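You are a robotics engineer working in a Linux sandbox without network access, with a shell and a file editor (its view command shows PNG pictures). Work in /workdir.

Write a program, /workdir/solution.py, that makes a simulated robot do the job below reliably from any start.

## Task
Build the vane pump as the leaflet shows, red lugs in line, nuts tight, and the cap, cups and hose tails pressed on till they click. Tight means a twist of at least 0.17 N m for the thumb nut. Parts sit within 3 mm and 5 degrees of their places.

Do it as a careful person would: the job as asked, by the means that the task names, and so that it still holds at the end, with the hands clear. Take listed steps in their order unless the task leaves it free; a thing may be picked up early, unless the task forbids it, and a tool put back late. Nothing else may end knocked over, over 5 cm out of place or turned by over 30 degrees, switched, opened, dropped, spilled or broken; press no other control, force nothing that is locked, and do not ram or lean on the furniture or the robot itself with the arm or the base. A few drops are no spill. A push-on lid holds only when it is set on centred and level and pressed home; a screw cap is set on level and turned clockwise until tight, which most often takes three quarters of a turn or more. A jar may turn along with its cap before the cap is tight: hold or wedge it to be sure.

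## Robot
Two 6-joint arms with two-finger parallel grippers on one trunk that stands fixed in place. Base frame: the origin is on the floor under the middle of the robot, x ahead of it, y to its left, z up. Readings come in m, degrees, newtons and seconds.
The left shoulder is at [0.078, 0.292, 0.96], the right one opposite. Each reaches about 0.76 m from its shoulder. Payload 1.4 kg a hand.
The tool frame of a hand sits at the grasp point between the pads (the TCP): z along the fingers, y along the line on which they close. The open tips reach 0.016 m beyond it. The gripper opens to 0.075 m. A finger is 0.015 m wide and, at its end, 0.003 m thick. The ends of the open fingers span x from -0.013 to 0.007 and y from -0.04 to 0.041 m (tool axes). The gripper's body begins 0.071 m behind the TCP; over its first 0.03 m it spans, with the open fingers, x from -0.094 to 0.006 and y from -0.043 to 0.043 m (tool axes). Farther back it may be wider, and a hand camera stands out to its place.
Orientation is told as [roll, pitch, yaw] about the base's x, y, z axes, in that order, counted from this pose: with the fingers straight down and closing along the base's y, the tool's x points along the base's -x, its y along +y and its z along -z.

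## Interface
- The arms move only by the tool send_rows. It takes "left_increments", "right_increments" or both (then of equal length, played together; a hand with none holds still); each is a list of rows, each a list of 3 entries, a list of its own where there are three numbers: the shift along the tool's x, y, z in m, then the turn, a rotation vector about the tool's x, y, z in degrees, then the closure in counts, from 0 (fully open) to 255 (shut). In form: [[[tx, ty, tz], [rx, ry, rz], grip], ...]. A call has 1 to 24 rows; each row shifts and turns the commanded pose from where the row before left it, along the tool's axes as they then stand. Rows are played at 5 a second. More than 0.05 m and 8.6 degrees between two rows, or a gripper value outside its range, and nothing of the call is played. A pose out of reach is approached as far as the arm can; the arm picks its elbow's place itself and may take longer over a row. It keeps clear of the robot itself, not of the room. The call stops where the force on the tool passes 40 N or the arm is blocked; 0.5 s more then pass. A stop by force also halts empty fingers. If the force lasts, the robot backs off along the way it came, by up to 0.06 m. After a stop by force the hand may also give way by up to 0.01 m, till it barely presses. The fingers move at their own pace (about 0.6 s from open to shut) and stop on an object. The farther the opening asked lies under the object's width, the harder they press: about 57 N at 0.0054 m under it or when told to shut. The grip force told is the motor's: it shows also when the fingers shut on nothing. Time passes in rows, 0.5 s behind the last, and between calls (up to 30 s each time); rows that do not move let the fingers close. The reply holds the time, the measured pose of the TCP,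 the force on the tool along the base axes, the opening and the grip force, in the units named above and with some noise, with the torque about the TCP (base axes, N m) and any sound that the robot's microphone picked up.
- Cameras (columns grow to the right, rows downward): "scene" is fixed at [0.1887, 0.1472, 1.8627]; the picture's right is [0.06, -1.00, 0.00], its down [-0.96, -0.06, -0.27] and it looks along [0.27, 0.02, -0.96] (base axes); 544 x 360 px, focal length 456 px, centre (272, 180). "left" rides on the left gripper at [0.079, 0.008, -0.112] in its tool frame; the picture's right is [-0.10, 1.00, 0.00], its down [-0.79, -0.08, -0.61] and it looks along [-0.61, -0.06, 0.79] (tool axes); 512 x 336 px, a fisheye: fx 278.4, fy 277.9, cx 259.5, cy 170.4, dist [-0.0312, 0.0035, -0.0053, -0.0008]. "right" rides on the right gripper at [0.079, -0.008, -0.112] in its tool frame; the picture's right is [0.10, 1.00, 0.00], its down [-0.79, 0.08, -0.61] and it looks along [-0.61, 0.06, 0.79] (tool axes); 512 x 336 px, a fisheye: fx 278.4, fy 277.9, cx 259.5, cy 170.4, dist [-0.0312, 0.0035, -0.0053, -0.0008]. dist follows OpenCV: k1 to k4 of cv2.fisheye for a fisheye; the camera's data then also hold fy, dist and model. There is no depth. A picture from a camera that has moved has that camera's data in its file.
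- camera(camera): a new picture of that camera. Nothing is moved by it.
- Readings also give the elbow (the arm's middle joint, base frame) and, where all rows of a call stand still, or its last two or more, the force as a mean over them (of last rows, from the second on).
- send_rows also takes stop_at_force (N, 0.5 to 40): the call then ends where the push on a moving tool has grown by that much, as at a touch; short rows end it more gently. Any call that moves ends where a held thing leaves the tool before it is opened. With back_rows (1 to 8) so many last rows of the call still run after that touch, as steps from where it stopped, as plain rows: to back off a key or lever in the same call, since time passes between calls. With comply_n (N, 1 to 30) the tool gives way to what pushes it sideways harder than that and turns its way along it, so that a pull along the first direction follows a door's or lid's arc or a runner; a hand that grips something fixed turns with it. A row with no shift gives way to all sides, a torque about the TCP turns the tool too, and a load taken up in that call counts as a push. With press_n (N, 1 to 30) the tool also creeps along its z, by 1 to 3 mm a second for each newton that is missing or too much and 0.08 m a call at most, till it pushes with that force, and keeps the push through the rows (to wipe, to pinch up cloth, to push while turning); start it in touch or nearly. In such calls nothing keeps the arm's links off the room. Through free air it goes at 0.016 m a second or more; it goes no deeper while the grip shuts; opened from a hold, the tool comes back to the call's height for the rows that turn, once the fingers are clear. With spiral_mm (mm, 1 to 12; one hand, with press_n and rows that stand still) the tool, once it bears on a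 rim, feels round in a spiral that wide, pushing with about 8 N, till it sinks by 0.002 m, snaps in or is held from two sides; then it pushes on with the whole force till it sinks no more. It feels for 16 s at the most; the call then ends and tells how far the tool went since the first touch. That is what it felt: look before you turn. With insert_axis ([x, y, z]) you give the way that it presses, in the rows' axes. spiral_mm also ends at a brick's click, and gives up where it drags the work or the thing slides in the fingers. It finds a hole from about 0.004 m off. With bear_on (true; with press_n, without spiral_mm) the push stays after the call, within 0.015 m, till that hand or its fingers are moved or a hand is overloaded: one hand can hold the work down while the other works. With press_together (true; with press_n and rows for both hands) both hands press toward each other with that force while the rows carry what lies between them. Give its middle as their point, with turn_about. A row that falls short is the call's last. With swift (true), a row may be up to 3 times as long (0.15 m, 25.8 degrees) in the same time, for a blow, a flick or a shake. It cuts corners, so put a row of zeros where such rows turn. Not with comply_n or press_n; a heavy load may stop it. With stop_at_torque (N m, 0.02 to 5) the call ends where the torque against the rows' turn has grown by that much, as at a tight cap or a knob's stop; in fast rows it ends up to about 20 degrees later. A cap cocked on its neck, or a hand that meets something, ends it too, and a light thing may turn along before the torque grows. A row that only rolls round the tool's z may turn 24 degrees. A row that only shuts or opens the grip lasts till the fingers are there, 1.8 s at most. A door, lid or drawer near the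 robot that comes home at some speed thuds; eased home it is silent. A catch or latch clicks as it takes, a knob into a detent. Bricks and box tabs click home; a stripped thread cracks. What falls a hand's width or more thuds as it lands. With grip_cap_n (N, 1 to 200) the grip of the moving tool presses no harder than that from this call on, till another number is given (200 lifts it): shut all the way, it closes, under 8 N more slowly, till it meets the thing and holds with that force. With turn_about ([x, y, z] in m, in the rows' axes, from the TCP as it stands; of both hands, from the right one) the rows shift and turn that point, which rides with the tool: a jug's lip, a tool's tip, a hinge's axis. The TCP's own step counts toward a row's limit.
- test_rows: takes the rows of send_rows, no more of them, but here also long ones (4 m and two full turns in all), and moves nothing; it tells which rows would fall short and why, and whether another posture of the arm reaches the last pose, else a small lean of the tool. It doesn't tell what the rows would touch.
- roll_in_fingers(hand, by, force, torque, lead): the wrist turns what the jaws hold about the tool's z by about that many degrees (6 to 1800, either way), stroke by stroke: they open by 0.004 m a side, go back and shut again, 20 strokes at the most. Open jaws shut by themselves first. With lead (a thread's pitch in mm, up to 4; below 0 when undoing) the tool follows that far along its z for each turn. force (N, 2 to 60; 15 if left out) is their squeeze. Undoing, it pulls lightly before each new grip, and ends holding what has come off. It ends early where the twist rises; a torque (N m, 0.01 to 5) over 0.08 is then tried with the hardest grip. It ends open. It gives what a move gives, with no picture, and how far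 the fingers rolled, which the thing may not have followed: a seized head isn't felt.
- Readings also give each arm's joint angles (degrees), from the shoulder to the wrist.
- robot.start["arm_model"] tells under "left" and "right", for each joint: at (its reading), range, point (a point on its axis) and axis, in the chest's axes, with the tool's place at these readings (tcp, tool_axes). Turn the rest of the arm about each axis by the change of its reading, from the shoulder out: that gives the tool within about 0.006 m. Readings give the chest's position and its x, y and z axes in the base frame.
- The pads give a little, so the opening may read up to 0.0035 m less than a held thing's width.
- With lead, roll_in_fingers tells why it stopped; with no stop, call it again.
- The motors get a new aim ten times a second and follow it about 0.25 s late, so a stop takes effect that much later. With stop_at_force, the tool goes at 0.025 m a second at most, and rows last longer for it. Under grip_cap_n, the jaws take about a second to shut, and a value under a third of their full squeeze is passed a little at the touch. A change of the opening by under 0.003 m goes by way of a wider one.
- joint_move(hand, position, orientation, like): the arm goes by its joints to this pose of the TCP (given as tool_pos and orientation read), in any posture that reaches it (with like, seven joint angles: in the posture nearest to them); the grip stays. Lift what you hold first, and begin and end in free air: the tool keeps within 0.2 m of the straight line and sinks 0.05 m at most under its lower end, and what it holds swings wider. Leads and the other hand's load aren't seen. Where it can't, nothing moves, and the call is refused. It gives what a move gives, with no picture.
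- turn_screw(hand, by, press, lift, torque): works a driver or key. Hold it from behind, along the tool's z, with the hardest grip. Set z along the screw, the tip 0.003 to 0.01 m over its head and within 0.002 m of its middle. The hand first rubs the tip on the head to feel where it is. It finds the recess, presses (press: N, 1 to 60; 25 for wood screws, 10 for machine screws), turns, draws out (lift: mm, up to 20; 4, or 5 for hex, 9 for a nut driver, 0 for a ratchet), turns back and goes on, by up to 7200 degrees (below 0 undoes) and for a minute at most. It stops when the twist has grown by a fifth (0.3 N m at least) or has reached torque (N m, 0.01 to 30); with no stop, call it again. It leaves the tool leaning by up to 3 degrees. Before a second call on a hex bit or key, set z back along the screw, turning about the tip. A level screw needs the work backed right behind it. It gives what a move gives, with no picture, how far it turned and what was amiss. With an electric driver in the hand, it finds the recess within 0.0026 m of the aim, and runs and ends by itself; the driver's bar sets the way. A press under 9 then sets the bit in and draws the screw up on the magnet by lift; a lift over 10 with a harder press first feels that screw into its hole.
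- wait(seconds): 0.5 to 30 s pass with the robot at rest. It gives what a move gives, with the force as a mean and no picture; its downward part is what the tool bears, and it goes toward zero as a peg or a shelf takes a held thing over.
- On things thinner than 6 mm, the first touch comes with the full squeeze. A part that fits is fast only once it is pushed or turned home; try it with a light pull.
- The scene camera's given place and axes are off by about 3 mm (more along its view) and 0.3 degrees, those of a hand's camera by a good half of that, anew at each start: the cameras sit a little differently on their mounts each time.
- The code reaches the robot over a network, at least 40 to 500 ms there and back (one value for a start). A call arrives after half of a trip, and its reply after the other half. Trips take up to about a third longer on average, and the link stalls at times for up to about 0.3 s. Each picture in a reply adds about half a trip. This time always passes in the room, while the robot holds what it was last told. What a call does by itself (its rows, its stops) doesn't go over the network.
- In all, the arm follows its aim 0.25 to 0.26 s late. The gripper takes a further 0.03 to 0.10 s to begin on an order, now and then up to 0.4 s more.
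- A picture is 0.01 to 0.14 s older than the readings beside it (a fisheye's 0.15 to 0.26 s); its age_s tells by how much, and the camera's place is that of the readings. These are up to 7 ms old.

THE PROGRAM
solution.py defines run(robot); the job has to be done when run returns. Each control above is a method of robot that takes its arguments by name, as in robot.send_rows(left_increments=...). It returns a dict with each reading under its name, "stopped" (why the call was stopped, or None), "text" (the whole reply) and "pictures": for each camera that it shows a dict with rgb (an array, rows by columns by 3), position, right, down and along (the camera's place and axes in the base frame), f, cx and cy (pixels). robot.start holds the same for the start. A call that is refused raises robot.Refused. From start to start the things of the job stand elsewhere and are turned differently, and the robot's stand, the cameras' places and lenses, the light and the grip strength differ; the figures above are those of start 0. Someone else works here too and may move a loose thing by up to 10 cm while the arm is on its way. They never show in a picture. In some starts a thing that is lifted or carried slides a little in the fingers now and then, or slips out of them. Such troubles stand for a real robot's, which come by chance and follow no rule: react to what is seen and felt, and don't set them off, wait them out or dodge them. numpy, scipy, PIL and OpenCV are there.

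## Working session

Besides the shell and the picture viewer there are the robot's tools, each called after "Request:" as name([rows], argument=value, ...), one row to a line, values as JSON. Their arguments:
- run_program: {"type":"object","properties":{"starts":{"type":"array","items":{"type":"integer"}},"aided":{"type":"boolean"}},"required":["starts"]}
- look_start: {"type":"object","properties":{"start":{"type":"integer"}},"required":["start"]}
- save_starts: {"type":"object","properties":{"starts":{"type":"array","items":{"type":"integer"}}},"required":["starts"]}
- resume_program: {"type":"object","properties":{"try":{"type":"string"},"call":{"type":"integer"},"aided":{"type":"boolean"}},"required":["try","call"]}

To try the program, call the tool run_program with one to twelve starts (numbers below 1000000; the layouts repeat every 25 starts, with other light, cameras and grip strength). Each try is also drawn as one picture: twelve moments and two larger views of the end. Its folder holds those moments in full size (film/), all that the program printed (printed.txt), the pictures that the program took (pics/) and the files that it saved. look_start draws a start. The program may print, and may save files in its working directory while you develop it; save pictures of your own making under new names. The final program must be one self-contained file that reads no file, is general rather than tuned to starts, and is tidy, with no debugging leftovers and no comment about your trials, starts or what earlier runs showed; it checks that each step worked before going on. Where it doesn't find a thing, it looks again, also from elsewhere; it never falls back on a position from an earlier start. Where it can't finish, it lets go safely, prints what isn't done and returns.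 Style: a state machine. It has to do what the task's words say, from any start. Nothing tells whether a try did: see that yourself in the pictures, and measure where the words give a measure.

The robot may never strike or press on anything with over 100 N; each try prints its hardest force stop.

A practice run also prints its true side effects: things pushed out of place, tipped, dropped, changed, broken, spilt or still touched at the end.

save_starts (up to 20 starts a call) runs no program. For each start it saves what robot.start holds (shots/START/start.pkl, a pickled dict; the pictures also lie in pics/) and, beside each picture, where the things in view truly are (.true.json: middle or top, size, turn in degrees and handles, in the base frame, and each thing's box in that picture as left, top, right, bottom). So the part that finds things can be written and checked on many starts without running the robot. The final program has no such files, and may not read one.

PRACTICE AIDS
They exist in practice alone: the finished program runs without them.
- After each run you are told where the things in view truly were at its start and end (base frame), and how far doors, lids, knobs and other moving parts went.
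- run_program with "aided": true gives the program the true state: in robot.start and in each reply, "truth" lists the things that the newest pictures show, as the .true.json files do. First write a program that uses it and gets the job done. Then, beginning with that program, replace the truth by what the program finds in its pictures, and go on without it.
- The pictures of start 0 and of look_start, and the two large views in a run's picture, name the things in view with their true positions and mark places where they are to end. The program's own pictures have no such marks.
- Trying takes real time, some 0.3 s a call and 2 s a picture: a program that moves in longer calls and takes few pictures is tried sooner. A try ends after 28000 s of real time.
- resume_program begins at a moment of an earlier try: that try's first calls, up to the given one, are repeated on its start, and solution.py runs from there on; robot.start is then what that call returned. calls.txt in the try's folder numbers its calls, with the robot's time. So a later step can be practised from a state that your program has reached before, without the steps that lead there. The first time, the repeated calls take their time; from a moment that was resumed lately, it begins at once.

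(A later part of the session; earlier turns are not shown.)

```bash
cd /workdir && diff -ru src_055 src | head -500
```

```text
diff -ru src_055/47_things.py src/47_things.py
--- src_055/47_things.py	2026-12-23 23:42:38.385461103 +0000
+++ src/47_things.py	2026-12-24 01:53:01.570003328 +0000
@@ -120,6 +120,19 @@
     return max(found)[::-1]
 
 
+def gap_seen(picture, pump, seat):
+    """How many mm of a vane's slot show dark at its inner end, or None where that is hidden."""
+    along, across = np.mgrid[-10:3:0.25, -7:7.1:0.5]
+    points = carry(seat.place, np.stack([along, across, np.full_like(along, 29.5)], -1) * MM)
+    pixels, eye = picture.project(carry(pump, points)), carry(inverse(pump), picture.eye[:3, 3])
+    shown = picture.shows(pixels) & ~BASE.hides(points.reshape(-1, 3), eye, MM, 2 * MM).reshape(along.shape)
+    beside, middle = shown & (np.abs(across) > 4), np.abs(across[0]) <= 1
+    if not shown[(np.abs(along + 6) <= 3) & (np.abs(across) <= 2)].all() or beside.sum() < 60:
+        return None
+    light = read(picture.tones[..., 0], pixels)
+    return 0.25 * np.sum((light[:, middle].mean(1) < 0.65 * np.median(light[beside])) & shown[:, middle].all(1))
+
+
 def find_by_edges(pictures, kind, places, blockers):
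     """Parts of a kind that may rest at some of these places, found by their edges alone, the likeliest first."""
     maps = [np.array([cv2.GaussianBlur(cv2.dilate(edges, None), (0, 0), 1) for edges in picture.edges((0, 0), picture.size[::-1])])
diff -ru src_055/60_hand.py src/60_hand.py
--- src_055/60_hand.py	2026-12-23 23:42:38.385485145 +0000
+++ src/60_hand.py	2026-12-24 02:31:14.660882046 +0000
@@ -304,6 +304,41 @@
             self.arm.ease()
 
 
+class Nudge(Touch):
+    """Draws a vane inward with a corner of the closed fingertips, which reaches down to it in its slot.
+
+    The corner bears on the vane's outer end, for anywhere else it would only tip it."""
+
+    TIPS = box_points((-PAD_SIDE, PAD_SIDE), (-2.5, 2.5), (PAD_END - 3, PAD_END), 0.3)
+
+    @classmethod
+    def easiest(cls, arms, relief, vane, gap):
+        """The best nudge of a vane that lies gap mm outside this pose, or None."""
+        end, inward, tools, blunt = carry(vane, np.array([gap + 6.5, 0, 29]) * MM), -vane[:3, 0], [], []
+        for yaw, lean, roll in itertools.product(range(-180, 180, 15), range(25, 56, 10), range(-90, 91, 15)):
+            R = hand_axes(yaw, lean) @ turn("z", roll)
+            x, y, z = vane[:3, :3].T @ R @ cls.TIPS.T
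+            sunk, lowest = z < z.min() + 1.2, z.argmin()
+            tools.append(pose(end - vane[:3, :3] @ [x[lowest], (y[sunk].min() + y[sunk].max()) / 2, z[lowest]] * MM, R))
+            blunt.append(np.ptp(y[sunk]) + x[sunk].max() - x[lowest])
+        tools, blunt = np.array(tools)[np.less(blunt, 6)], np.array(blunt)[np.less(blunt, 6)]
+        costs = np.array([np.max([tool_costs(arm, relief, shifted(tools, (5 * UP + far * inward) * MM), 0, rise=25, roll=60)[0]
+                                  for far in (2, gap)], 0) + 3 * blunt for arm in arms])
+        k, best = np.unravel_index(costs.argmin(), costs.shape)
+        dbg("   nudge", arms[k].side, "%.1f blunt %.1f" % (costs.min(), blunt[best]), arms[k].joints_for(tools[best]).round(), tools[best][:3, 2], tools[best][:3, 1])
+        return cls(arms[k], tools[best], end, inward) if np.isfinite(costs.min()) else None
+
+    def draw(self, far):
+        """The corner weaves a little from side to side, so as to stay in the slot."""
+        if self.feel_from(7, -7):
+            ways, sides, z = np.linspace(0, far + 3, 12), np.tile([0, 0.7, 0, -0.7], 3), self.now[2]
+            dbg("   landed", self.now, self.arm.force)
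+            self.follow([(way, side, z - 1) for way, side in zip(ways, sides)], 3.5, 1.5 * (ways > 0), sides)
+            dbg("   drawn", self.now, self.arm.force)
+            dbg(self.arm.picture() and "   touching", dbg_vanes(JOB[0]))
+            self.arm.ease()
+
+
 class Spanner:
     """Runs a nut down its stud and tightens it, in strokes of the whole hand about the stud."""
 
diff -ru src_055/70_job.py src/70_job.py
--- src_055/70_job.py	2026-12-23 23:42:38.385529582 +0000
+++ src/70_job.py	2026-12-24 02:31:14.661854592 +0000
@@ -21,7 +21,7 @@
 
 
 State = enum.Enum("State", "SURVEY SEARCH SEARCH_PUMP CHOOSE DRAW_NEAR APPROACH GRASP CARRY SET_DOWN INSERT PRESS RELEASE "
-                           "SCREW INSPECT CHECK PUSH RECOVER FINISH")
+                           "SCREW INSPECT CHECK PUSH SIGHT_VANES NUDGE RECOVER FINISH")
 
 
 class Job:
@@ -30,7 +30,7 @@
     def __init__(self, robot):
         self.robot, self.arms = robot, [Arm(robot, side) for side in SIGN]
         self.arm, self.bench, self.load, self.given_up = self.arms[0], None, None, False
-        self.unsure, self.nut_torques = [], []
+        self.outliers, self.nut_torques = [], []
         self.begin_step()
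 
     def begin_step(self):
@@ -56,7 +56,7 @@
         print(f"Fitted {count} of {len(SEATS)} parts")
         if self.nut_torques:
             print("Nuts tightened with " + ", ".join(f"{torque:.2f}" for torque in self.nut_torques) + " N m")
-        for label, seats in (("Not done: ", SEATS[count:]), ("Not seen in its place: ", self.unsure)):
+        for label, seats in (("Not done: ", SEATS[count:]), ("Not seen in its place: ", self.outliers)):
             if seats:
                 print(label + ", ".join(seat.kind.name for seat in seats))
 
@@ -84,10 +84,10 @@
                 pictures.append(arm.picture())
         return pictures
 
-    def views_around(self, pump):
-        """Near pictures of the pump from all sides that the arms can reach."""
+    def views_around(self, pump, height=30):
+        """Near pictures of the pump, at about this height in mm, from all sides that the arms can reach."""
         for arm, (aside, lean) in itertools.product(self.arms[::-1], ((-65, 0), (0, 25), (65, 0))):
-            if (view := viewpoint(arm, pump[:3, 3] + UP * 0.03, aside, lean)) is not None:
+            if (view := viewpoint(arm, pump[:3, 3] + UP * height * MM, aside, lean)) is not None:
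                 self.use(arm).travel(view, self.bench and self.bench.relief(), rest=2)
                 yield arm.picture()
 
@@ -155,6 +155,8 @@
     def choose(self):
         if len(self.bench.fitted) == len(SEATS) or not self.may("fetch", 16):
             return State.FINISH
+        if self.seat.kind is PLATE and self.outliers and self.may("sight vanes", 2):
+            return State.SIGHT_VANES
         self.route = Route(self.arms, self.bench, self.seat, self.failed, self.missed)
         wanted = [self.stray] if self.stray in self.bench.things else self.bench.things_of(self.seat.kind)
         self.pick = pick = self.route.start(wanted) or self.clearing_pick(wanted)
@@ -384,7 +386,7 @@
         height = seen if self.felt is None else self.felt
         dbg("   check", seen, self.felt, self.entered, self.torque, self.arm.clicked, "OK" if self.is_in_place(seen) else "BAD")
         if self.is_in_place(seen):
-            self.unsure += [seat] * (seat.kind is VANE and seen is None and not self.entered)
+            self.outliers += [seat] * (seat.kind is VANE)
             self.nut_torques += [self.torque] * (seat.kind is NUT)
             self.bench.fit(seat)
             self.begin_step()
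@@ -407,6 +409,36 @@
         self.bench.things.append(self.stray)
         return State.CHOOSE
 
+    def sight_vanes(self):
+        """A vane may have bounced outward as it dropped; each counts as an outlier till it is seen at its slot's inner end."""
+        for picture in itertools.chain([self.arm.picture()], self.views_around(self.bench.pump, LID)):
+            pump = self.bench.sight_pump([picture])
+            gaps = {seat: gap for seat in self.outliers if pump is not None and (gap := gap_seen(picture, pump, seat)) is not None}
+            dbg_shot(picture, [], "vanes")
+            dbg("   gaps", {SEATS.index(seat): gap for seat, gap in gaps.items()}, dbg_vanes(self))
+            self.outliers = [seat for seat in self.outliers if gaps.get(seat, np.inf) > 3]
+            for seat in self.outliers:
+                if seat in gaps and self.may(seat, 5):
+                    self.outlier = seat, min(gaps[seat], 8)
+                    return State.NUDGE
+            if not self.outliers:
+                break
+        return State.CHOOSE
+
+    def nudge(self):
+        (seat, gap), known, relief = self.outlier, self.bench.pump, self.bench.relief()
+        nudge = Nudge.easiest(self.arms, relief, known @ seat.place, gap)
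+        if nudge:
+            self.use(nudge.arm).travel(nudge.tool(0, 0, 28), relief, opening=0)
+            picture = self.arm.picture()
+            dbg_shot(picture, [], "nudge")
+            if (pump := self.bench.sight_pump([picture])) is not None and self.bench.pump is known:
+                aside = nudge.axes[:, 1] * (0, 0, 1.2, -1.2, 0)[self.tries[seat] - 1] * MM
+                nudge.seated = shifted(pump @ inverse(known) @ nudge.seated, aside)
+                nudge.draw(gap)
+                self.arm.rise(40)
+        return State.SIGHT_VANES
+
     # ------------------------------------------------------------ troubles and the end
 
     def recover(self):
diff -ru src_055/90_dbg.py src/90_dbg.py
--- src_055/90_dbg.py	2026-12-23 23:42:38.385560253 +0000
+++ src/90_dbg.py	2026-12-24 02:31:14.661995283 +0000
@@ -21,6 +21,10 @@
     if not L: return ''
     t = min(L, key=lambda t: math.dist(t['centre'], c))
     return 'TRUTH %s foot %.0f tilt %s yaw %s' % ((np.array(t['centre']) - c) / MM, (t['foot_top_z'][0] - TABLE) / MM, t['tilt'], t['yaw'])
+def dbg_vanes(job):
+    T = job.robot.truth; rot = [t for t in T if t['name'] == 'slotted rotor']
+    R = [(np.array(t['centre']) - rot[0]['centre']) * 1e3 for t in T if t['name'] == 'carbon vane' and rot]
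+    return 'TRUE ' + str(sorted((4 + round(heading(r) / 90) % 4, round(math.hypot(*r[:2])), round(r[2]), t) for r, t in zip(R, [t['tilt'] for t in T if t['name'] == 'carbon vane']) if math.hypot(*r[:2]) < 40))
 def dbg_search(job, before):
     now = job.bench.things; f = lambda t: '%s(%d,%d,%d)r%d/%.2f' % (t.kind.name, *((t.middle - [0, 0, TABLE]) * 1e3), t.rest, t.score)
     same = lambda a, b: a.kind is b.kind and math.dist(a.middle, b.middle) < .012 and a.rest == b.rest
```

```bash
cd /workdir && cat src/70_job.py
```

```text
# ---------------------------------------------------------------- the job

SURVEY = {"left": [(0.27, 0.12, 0, -6), (0.40, 0.12, -10, 0), (0.51, 0.16, -15, 14), (0.515, 0.40, 5, 13),
                   (0.40, 0.42, 0, 0), (0.27, 0.40, 0, -6)],
          "right": [(0.27, -0.10, 0, -6), (0.40, -0.10, 0, 0), (0.50, -0.13, 15, 14), (0.52, -0.33, 0, 12),
                    (0.40, -0.33, 0, 0), (0.27, -0.33, 0, -6)]}


def viewpoint(arm, point, aside, lean):
    """A pose from which the arm's camera shows a point, about so many degrees aside and leaning; or None."""
    facing, options = heading(point - arm_axis(arm.side)), []
    for share, slant, distance in itertools.product((1, 0.75, 0.5), (0, 10, 20, 30), (0.24, 0.27, 0.3, 0.34)):
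        R = hand_axes(facing + aside * share, slant)
        T = pose(point - R @ carry(arm.mount, unit(np.array([0, -0.22, 1])) * distance), R)
        q = arm.joints_for(T)
        if joint_room(q) > 2 and q[2] > STRETCHED - 4 and T[2, 3] > TABLE + 0.145 and T[0, 3] > 0.24 and (T @ arm.mount)[0, 3] > 0.2:
            options.append((abs(aside) * (1 - share) / 30 + abs(slant - lean) / 10 + distance * 20, T))
    return min(options, key=lambda option: option[0], default=(0, None))[1]


State = enum.Enum("State", "SURVEY SEARCH SEARCH_PUMP CHOOSE DRAW_NEAR APPROACH GRASP CARRY SET_DOWN INSERT PRESS RELEASE "
                           "SCREW INSPECT CHECK PUSH SIGHT_VANES NUDGE RECOVER FINISH")


class Job:
    """The state machine: each state is a method that does its step, checks it and names the next state."""

    def __init__(self, robot):
        self.robot, self.arms = robot, [Arm(robot, side) for side in SIGN]
        self.arm, self.bench, self.load, self.given_up = self.arms[0], None, None, False
        self.outliers, self.nut_torques = [], []
        self.begin_step()

    def begin_step(self):
        self.tries, self.failed, self.missed, self.stray, self.felt = collections.Counter(), [], [], None, None
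        self.entered, self.pump_lost, self.torque = False, False, 0.0
        for arm in self.arms:
            arm.clicked = False

    def run(self):
        state = State.SURVEY
        while state:
            dbg("#", state.name, "t", max(arm.reply["time"] for arm in self.arms), "call", self.robot.n, dbg_cpu())
            try:
                state = getattr(self, state.name.lower())()
            except Exception as trouble:
                dbg(traceback.format_exc() * (not isinstance(trouble, Interrupted)), end="")
                print(f"{state.name} was interrupted: {trouble}")
                state = State.RECOVER if self.may("recover", 6) else State.FINISH if self.may("finish", 2) else None
        self.report()

    def report(self):
        count = len(self.bench.fitted) if self.bench else 0
        print(f"Fitted {count} of {len(SEATS)} parts")
        if self.nut_torques:
            print("Nuts tightened with " + ", ".join(f"{torque:.2f}" for torque in self.nut_torques) + " N m")
        for label, seats in (("Not done: ", SEATS[count:]), ("Not seen in its place: ", self.outliers)):
            if seats:
                print(label + ", ".join(seat.kind.name for seat in seats))

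    @property
    def seat(self):
        return SEATS[len(self.bench.fitted)]

    def may(self, what, times):
        """Counts another try at something for the present part; whether that many are allowed."""
        self.tries[what] += 1
        return self.tries[what] <= times

    def use(self, arm):
        if arm is not self.arm:
            self.arm.park(self.bench and self.bench.relief())
            self.arm = arm
        return arm

    def sweep(self, count):
        """Pictures of the whole bench, from other angles at each count."""
        pictures, aside = [], (0, 20, -20)[(count - 1) % 3]
        for arm in sorted(self.arms, key=lambda arm: arm is not self.arm):
            for x, y, yaw, lean in SURVEY[arm.side]:
                self.use(arm).travel(arm.true_pose(pose([x, y, 0.93], hand_axes(yaw + aside, lean))), rest=2, opening=0)
                pictures.append(arm.picture())
        return pictures

    def views_around(self, pump, height=30):
        """Near pictures of the pump, at about this height in mm, from all sides that the arms can reach."""
        for arm, (aside, lean) in itertools.product(self.arms[::-1], ((-65, 0), (0, 25), (65, 0))):
            if (view := viewpoint(arm, pump[:3, 3] + UP * height * MM, aside, lean)) is not None:
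                self.use(arm).travel(view, self.bench and self.bench.relief(), rest=2)
                yield arm.picture()

    def sight_seat(self):
        """The pump's pose, and how many mm over its seat the present part shows, or None where it is not clear."""
        seat, bench, picture = self.seat, self.bench, self.arm.picture()
        pump = bench.sight_pump([picture], [(seat.kind.shape, bench.pump @ seat.place)])
        pump = bench.pump if pump is None else pump
        height, score = height_seen(picture, seat, pump, [(bench.pump_shape, shifted(pump, -3 * MM * UP))])
        dbg_shot(picture, [(seat.kind.shape, shifted(pump @ seat.place, UP * height * MM))], "check")
        dbg("   seen h %.1f score %.2f" % (height, score), dbg_truth(self))
        return pump, height if score > {VANE: 0.55, DOWEL: 0.33}.get(seat.kind, 0.4) else None

    def go_over_seat(self):
        """Brings the fingertips of the better arm over the seat; tells the pose, on the pump, in which they bear on its part."""
        seat, relief = self.seat, self.bench.relief()
        arm, tool = fingertip_hold(self.arms, relief, seat.kind, self.bench.pump @ seat.place)
        self.use(arm).travel(shifted(tool, UP * (seat.hover + 2) * MM), relief, opening=seat.kind.spread_to_push)
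        return inverse(self.bench.pump) @ tool

    # ------------------------------------------------------------ finding

    def survey(self):
        if not self.may("survey", 3):
            return State.FINISH
        for arm in self.arms if self.tries["survey"] == 1 else ():
            arm.find_mount(self.robot.start["pictures"][arm.side])
            arm.park()
        pictures = self.sweep(self.tries["survey"])
        for arm in self.arms:
            learn_wood(arm, pictures)
        calibration = find_pump(self.arms, pictures)
        if calibration is None:
            return State.SURVEY
        for picture in self.views_around(calibration.pump):
            pictures.append(picture)
            calibration.learn(picture)
        for picture in pictures:
            picture.arm.place(picture)
        self.bench = Bench(calibration, pictures)
        dbg("pump", calibration.values[-3:], len(self.bench.things), "things")
        return State.CHOOSE

    def search(self):
        """Finds the loose parts anew."""
        if not self.may("search", 7):
            return State.FINISH
        bench, kind, self.pump_lost = self.bench, self.seat.kind, False
        before = list(bench.things)  # dbg
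        bench.renew(self.sweep(self.tries["search"]))
        dbg_search(self, before)
        missing = sum(seat.kind is kind for seat in SEATS[len(bench.fitted):]) > len(bench.things_of(kind))
        return State.SEARCH_PUMP if missing else State.CHOOSE

    def search_pump(self):
        """A missing part may have fallen onto the pump, or have stayed in its seat when it was tried there."""
        pictures = list(self.views_around(self.bench.pump))
        self.stray = self.bench.find_fallen(pictures, self.seat)
        dbg_shots(pictures, self.stray)
        if self.stray:
            self.bench.things.append(self.stray)
            return State.CHOOSE
        return State.INSPECT if self.tries["insert"] and self.may("inspect", 1) else State.CHOOSE

    def choose(self):
        if len(self.bench.fitted) == len(SEATS) or not self.may("fetch", 16):
            return State.FINISH
        if self.seat.kind is PLATE and self.outliers and self.may("sight vanes", 2):
            return State.SIGHT_VANES
        self.route = Route(self.arms, self.bench, self.seat, self.failed, self.missed)
        wanted = [self.stray] if self.stray in self.bench.things else self.bench.things_of(self.seat.kind)
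        self.pick = pick = self.route.start(wanted) or self.clearing_pick(wanted)
        if pick is None or pick.arm.joints_for(pick.tool)[2] < STRETCHED - (6 if self.missed else 12):
            self.tow = Tow.easiest(self.arms, self.bench, [pick.thing] if pick else wanted, pick is None or len(self.missed) > 2)
            if self.tow and self.may("draw", 3):
                return State.DRAW_NEAR
        if pick is None:
            return State.SEARCH
        dbg("##", len(self.bench.fitted), self.pick.thing.kind.name, self.pick.arm.side, np.array(self.route.note), self.pick.arm.joints_for(self.pick.tool).round(), "at", self.pick.thing.middle * 1e3, "rest", self.pick.thing.rest, "makeshift" * int(self.pick.makeshift))
        return State.APPROACH

    def clearing_pick(self, wanted):
        """A pick that takes another part out of the hand's way to one of these, or None."""
        for other in self.bench.things:
            blocked = [thing for thing in wanted if thing is not other and math.dist(thing.middle, other.middle) < 0.25]
            if self.route.start(blocked, other):
                route = Route(self.arms, self.bench, next(seat for seat in SEATS if seat.kind is other.kind))
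                if pick := route.start([other]):
                    self.route, pick.makeshift = route, True
                    return pick
        return None

    # ------------------------------------------------------------ fetching

    def draw_near(self):
        tow, thing, arm = self.tow, self.tow.thing, self.use(self.tow.arm)
        arm.travel(tow.tool(0, 0, 30), self.bench.relief(), opening=0)
        picture = arm.picture()
        seen, _ = glimpse(picture, thing, 4, 5, near(self.bench.solids(thing), thing.middle))
        dbg("   tow %.2f" % seen.score, (seen.middle - thing.middle) / MM, thing.middle / MM, arm.joints.round())
        dbg_shot(picture, [seen.solid], "tow")
        if seen.score > 0.25 or self.tries["draw"] > 1:
            tow.pull((seen if seen.score > 0.25 else thing).middle)
            arm.rise(40)
        return State.SEARCH

    def approach(self):
        """Looks at the part from over it, or from beside where something hides it from there."""
        pick, thing, arm = self.pick, self.pick.thing, self.use(self.pick.arm)
        relief, blockers = self.bench.relief(), near(self.bench.solids(thing), thing.middle)
        views = [shifted(pick.tool, UP * 0.04)] + [viewpoint(arm, thing.middle, aside, 10) for aside in (50, -50)]
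        for view in (view for view in views if view is not None):
            arm.travel(view, relief, opening=pick.opening)
            picture = arm.picture()
            seen, fit = glimpse(picture, thing, 4, 5, blockers)
            dbg("   hover %.2f %.2f/%d" % (seen.score, fit.support, fit.seen), twist_between(thing.pose, seen.pose, thing.middle)[2:], "miss", arm.miss(view))
            dbg_shot(picture, [seen.solid], "hover")
            if seen.score > 0.25 or paint_match(picture, thing, blockers) is not None:
                break
        if seen.score > 0.25 and thing.kind in (RING, PLATE):
            seen, fit = find_lug(picture, seen, blockers)
        elif seen.score < 0.42 and thing.kind.tumbles:
            other = find_tumbled(picture, thing, blockers)[0]
            dbg("   tumbled? %.2f rest %d" % (other.score, other.rest))
            if other.score > max(seen.score + 0.15, 0.42):
                thing.pose = other.pose
                return State.CHOOSE
        if seen.score <= 0.25:
            return State.SEARCH
        change = twist_between(thing.pose, seen.pose, thing.middle)
        pick.follow(seen.pose)
        self.doubt = fit.doubt
        if np.linalg.norm(change[3:]) > 7 or abs(change[2]) > 8:
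            return State.CHOOSE
        if view is not views[0]:
            arm.travel(shifted(pick.tool, UP * 0.04), relief)
        return State.GRASP

    def grasp(self):
        pick, thing, arm = self.pick, self.pick.thing, self.arm
        self.missed.append(pick.tool)
        arm.settle(shifted(pick.tool, UP * 0.03), 3.0)
        arm.settle(pick.tool, 2.2, 2)
        picture = arm.picture()
        fit = Fit(picture, thing.kind.shape, thing.pose, self.doubt + spread([0.1] * 3, [0.5] * 3), thing.middle,
                  blockers=near(self.bench.solids(thing), thing.middle))
        dbg("   at %.2f/%d" % (fit.support, fit.seen), twist_between(thing.pose, fit.pose, thing.middle)[2:])
        dbg_shot(picture, [(thing.kind.shape, fit.pose)], "at")
        if fit.support > 0.25:
            pick.follow(thing.settled(fit.pose).pose)
        if fit.support > 0.25 or self.tries["miss"]:
            if np.linalg.norm(arm.miss(pick.tool)) > 2.8:
                arm.settle(pick.tool, 2.2, 2)
            arm.ease()
            arm.open_to(0, grip_cap_n=thing.kind.squeeze)
        load = Load(pick)
        dbg("   closed %.1f %.1f" % (arm.width, arm.squeeze), arm.miss(pick.tool))
        if not load.firm:
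            arm.open_to(pick.opening)
            arm.rise(40)
            return State.CHOOSE if self.may("miss", 1) else State.SEARCH
        self.load, self.felt, self.entered, self.missed = load, None, False, []
        self.bench.things.remove(thing)
        self.route.relief = self.bench.relief()
        load.bear()
        arm.rise(35)
        picture = arm.picture()
        load.measure(picture)
        dbg_shot(picture, [(load.kind.shape, load.pose)], "held")
        return State.CARRY if load.firm else State.RECOVER

    def carry(self):
        """Takes the part over its seat, or to a free place if it had better be gripped anew."""
        load, arm = self.load, self.arm
        doubtful = (load.slide > 4.5 or self.tries["insert"] == 3) and self.tries["set down"] < 2
        reluctance = np.inf if load.makeshift or self.given_up or self.pump_lost else 99 * doubtful
        self.goal = self.route.destination(load, reluctance) or Goal(self.pick.thing.pose, 0, False)
        dbg("   goal lift %.1f" % self.goal.lift, self.goal.is_seat, np.array(self.route.note), "slide %.1f" % load.slide)
        height = self.seat.hover if self.goal.is_seat else 25
        arm.travel(load.tool_for(shifted(self.goal.pose, UP * height * MM)), self.route.relief, carry(load.place, load.kind.points))
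        if not load.firm:
            return State.RECOVER
        return State.INSERT if self.goal.is_seat else State.SET_DOWN

    def has_slid(self, picture, *behind):
        """Measures the held part; whether its way has to be planned anew."""
        before = self.load.place
        self.load.measure(picture, *behind)
        return math.dist(before[:3, 3], self.load.place[:3, 3]) > 3 * MM and self.may("replan", 4)

    def set_down(self):
        load, arm, picture = self.load, self.arm, self.arm.picture()
        if self.has_slid(picture):
            return State.CARRY
        dbg_shot(picture, [(load.kind.shape, load.pose)], "down")
        tool = load.tool_for(shifted(self.goal.pose, UP * max(self.goal.lift - 2, 0) * MM))
        arm.settle(shifted(tool, UP * 6 * MM), 2.0, 2)
        arm.reach([arm.joints_for(shifted(tool, UP * z * MM)) for z in (4, 2, 0, -1.5, -1)], 1, pushes=downward([0, 0, 0, 0, 1.5]))
        if not load.firm:
            return State.RECOVER
        thing = Thing(load.kind, self.goal.pose).settled(shifted(load.pose, UP * (self.goal.pose - load.pose)[2, 3]))
        dbg("   down", arm.miss(tool))
        load.let_go(self.route.relief)
        self.load = None
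        self.bench.things.append(Thing(load.kind, load.kind.like_rest(thing.pose)))
        self.tries.update(["set down"] + ["insert"] * (self.tries["insert"] == 3))
        arm.rise(40, rest=0)
        return State.FINISH if self.given_up else State.SEARCH if self.pump_lost else State.CHOOSE

    # ------------------------------------------------------------ fitting

    def insert(self):
        load, seat, bench, picture = self.load, self.seat, self.bench, self.arm.picture()
        known, pump = bench.pump, bench.sight_pump([picture], [(load.kind.shape, load.pose)])
        self.pump_lost = pump is None and self.may("lose pump", 1)
        pump = known if pump is None else pump
        slid = self.has_slid(picture, bench.pump_shape, pump)
        dbg_shot(picture, [(load.kind.shape, load.pose), (self.bench.pump_shape, pump)], "over")
        if slid or self.pump_lost or bench.pump is not known and self.may("replan", 4):
            self.route.relief = bench.relief()
            return State.CARRY
        if not self.may("insert", 8):
            return State.FINISH
        goal = pump @ inverse(known) @ self.goal.pose
        way = self.way = Insertion.easiest(load, seat, pump, goal, self.route.relief, self.tries["insert"] - 1)
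        self.nut_foot, self.nut_height, self.arm.clicked = goal[:3, 3], 6.0, False
        self.entered = way.work_in(self.goal.lift)
        if not self.entered:
            self.failed.append(way.seated)
            way.withdraw()
            if way.height > seat.mouths[0] + 3:
                return State.CARRY
        return State.PRESS if seat.hold == "click" else State.RELEASE

    def press(self):
        self.way.press((8, 12, 16), 2)
        return State.RELEASE

    def release(self):
        """A vane could lie anywhere along its slot, and a part that has just clicked comes loose at a light pull."""
        dbg("   release", self.way.now, "h %.1f" % self.way.height)
        if self.seat.kind is VANE:
            self.way.slide(-(self.bench.pump @ self.seat.place)[:3, 0])
        self.load.let_go(self.route.relief, 2 * (self.seat.hold == "click"))
        self.load = None
        if self.seat.hold == "thread":
            return State.SCREW
        self.arm.rise(45)
        return State.CHECK

    def screw(self):
        relief = self.bench.relief()
        spanner = min((Spanner(arm, relief, self.nut_foot, self.nut_height) for arm in self.arms),
                      key=lambda each: each.cost + 0.2 * (each.arm is not self.arm))
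        dbg("   spanner %.1f lean %d %d..%d" % (spanner.cost, spanner.lean, spanner.first, spanner.last), spanner.arm.side)
        if spanner.arm is not self.arm:
            self.arm.rise(45)
            self.use(spanner.arm).travel(spanner.tool(spanner.middle, 45), relief, opening=30)
            spanner.foot = carry(self.sight_seat()[0], self.seat.place[:3, 3])
        self.torque = spanner.tighten()
        self.arm.rise(45)
        return State.CHECK

    def push(self):
        """Bears down on the part with the fingertips, which also tells how high it sits."""
        seat, tool = self.seat, self.go_over_seat()
        pump, height = self.sight_seat()
        touch = Touch(self.arm, pump @ tool, carry(pump @ seat.place, UP * seat.kind.shoulder * MM), flat(0))
        if touch.feel_from(seat.mouths[0] + 6 if height is None else height + 7):
            touch.press((6, 12, 18, 24) if seat.hold else (4, 8, 12), 0.5, seat.twist, 0 if seat.hold else 0.3)
        self.felt = touch.now[2]
        dbg("   felt", touch.now)
        self.arm.rise(50)
        return State.CHECK

    def inspect(self):
        self.go_over_seat()
        return State.CHECK

    def is_in_place(self, seen):
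        """Judges the present part by the height at which it was seen and felt, and by what else was felt and heard."""
        seat, looks_right = self.seat, seen is not None and seen < 2
        feels_right = self.felt is not None and -4 < self.felt < 2.6
        if seat.hold:
            fast = self.torque > 0 if seat.hold == "thread" else self.arm.clicked
            return fast and (seen is None or seen < 3 or feels_right)
        if seat.kind is BEARING:
            return feels_right and (seen is None or seen < 3)
        if seat.kind is VANE and seen is None:
            return self.entered or feels_right and self.tries["inspect"] > 0
        return looks_right or feels_right

    def check(self):
        """Goes on only if the present part is in its place."""
        seat, (pump, seen) = self.seat, self.sight_seat()
        height = seen if self.felt is None else self.felt
        dbg("   check", seen, self.felt, self.entered, self.torque, self.arm.clicked, "OK" if self.is_in_place(seen) else "BAD")
        if self.is_in_place(seen):
            self.outliers += [seat] * (seat.kind is VANE)
            self.nut_torques += [self.torque] * (seat.kind is NUT)
            self.bench.fit(seat)
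            self.begin_step()
            return State.CHOOSE
        if seat.kind is VANE and seen is None and not self.tries["inspect"]:
            return State.SEARCH
        if seat.kind is DOWEL and seen is None and self.may("look again", 1):
            return State.INSPECT
        if seat.hold == "thread" and seen is not None and self.may("screw", 2):
            self.nut_foot, self.nut_height = carry(pump, seat.place[:3, 3]), seen
            return State.SCREW
        if seat.hold != "thread" and (self.felt is None or height > -4) and self.may("push", 3 + 2 * self.tries["take back"]):
            return State.PUSH
        if height is None or height < -4:
            self.felt = None
            return State.SEARCH
        if seat.hold == "thread" or not self.may("take back", 2):
            return State.FINISH
        self.stray = Thing(seat.kind, shifted(pump @ seat.place, UP * max(height, 0) * MM))
        self.bench.things.append(self.stray)
        return State.CHOOSE

    def sight_vanes(self):
        """A vane may have bounced outward as it dropped; each counts as an outlier till it is seen at its slot's inner end."""
        for picture in itertools.chain([self.arm.picture()], self.views_around(self.bench.pump, LID)):
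            pump = self.bench.sight_pump([picture])
            gaps = {seat: gap for seat in self.outliers if pump is not None and (gap := gap_seen(picture, pump, seat)) is not None}
            dbg_shot(picture, [], "vanes")
            dbg("   gaps", {SEATS.index(seat): gap for seat, gap in gaps.items()}, dbg_vanes(self))
            self.outliers = [seat for seat in self.outliers if gaps.get(seat, np.inf) > 3]
            for seat in self.outliers:
                if seat in gaps and self.may(seat, 5):
                    self.outlier = seat, min(gaps[seat], 8)
                    return State.NUDGE
            if not self.outliers:
                break
        return State.CHOOSE

    def nudge(self):
        (seat, gap), known, relief = self.outlier, self.bench.pump, self.bench.relief()
        nudge = Nudge.easiest(self.arms, relief, known @ seat.place, gap)
        if nudge:
            self.use(nudge.arm).travel(nudge.tool(0, 0, 28), relief, opening=0)
            picture = self.arm.picture()
            dbg_shot(picture, [], "nudge")
            if (pump := self.bench.sight_pump([picture])) is not None and self.bench.pump is known:
                aside = nudge.axes[:, 1] * (0, 0, 1.2, -1.2, 0)[self.tries[seat] - 1] * MM
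                nudge.seated = shifted(pump @ inverse(known) @ nudge.seated, aside)
                nudge.draw(gap)
                self.arm.rise(40)
        return State.SIGHT_VANES

    # ------------------------------------------------------------ troubles and the end

    def recover(self):
        """Gets the hand clear, keeping hold of a part that is still between the fingers and comes along."""
        arm, load = self.arm, self.load
        if load and arm.width > 2 and arm.squeeze > 5:
            if not load.firm:
                load.width, load.makeshift = arm.width, True
            start = arm.reading[2, 3]
            arm.rise(25)
            if arm.reading[2, 3] > start + 12 * MM:
                return State.CARRY
        self.load, arm.weight = None, 0.0
        if arm.width > 2 and arm.squeeze > 5:
            arm.ease()
            arm.open_to(opening_for(arm.width, 4))
        arm.rise(50)
        return State.SEARCH if self.bench else State.SURVEY

    def finish(self):
        if self.load and not self.given_up:
            self.given_up = True
            return State.CARRY
        if self.load:
            self.load.let_go(self.route.relief)
        for arm in self.arms:
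            arm.park(self.bench and self.bench.relief())
        return None


def run(robot):
    Job(robot).run()
```

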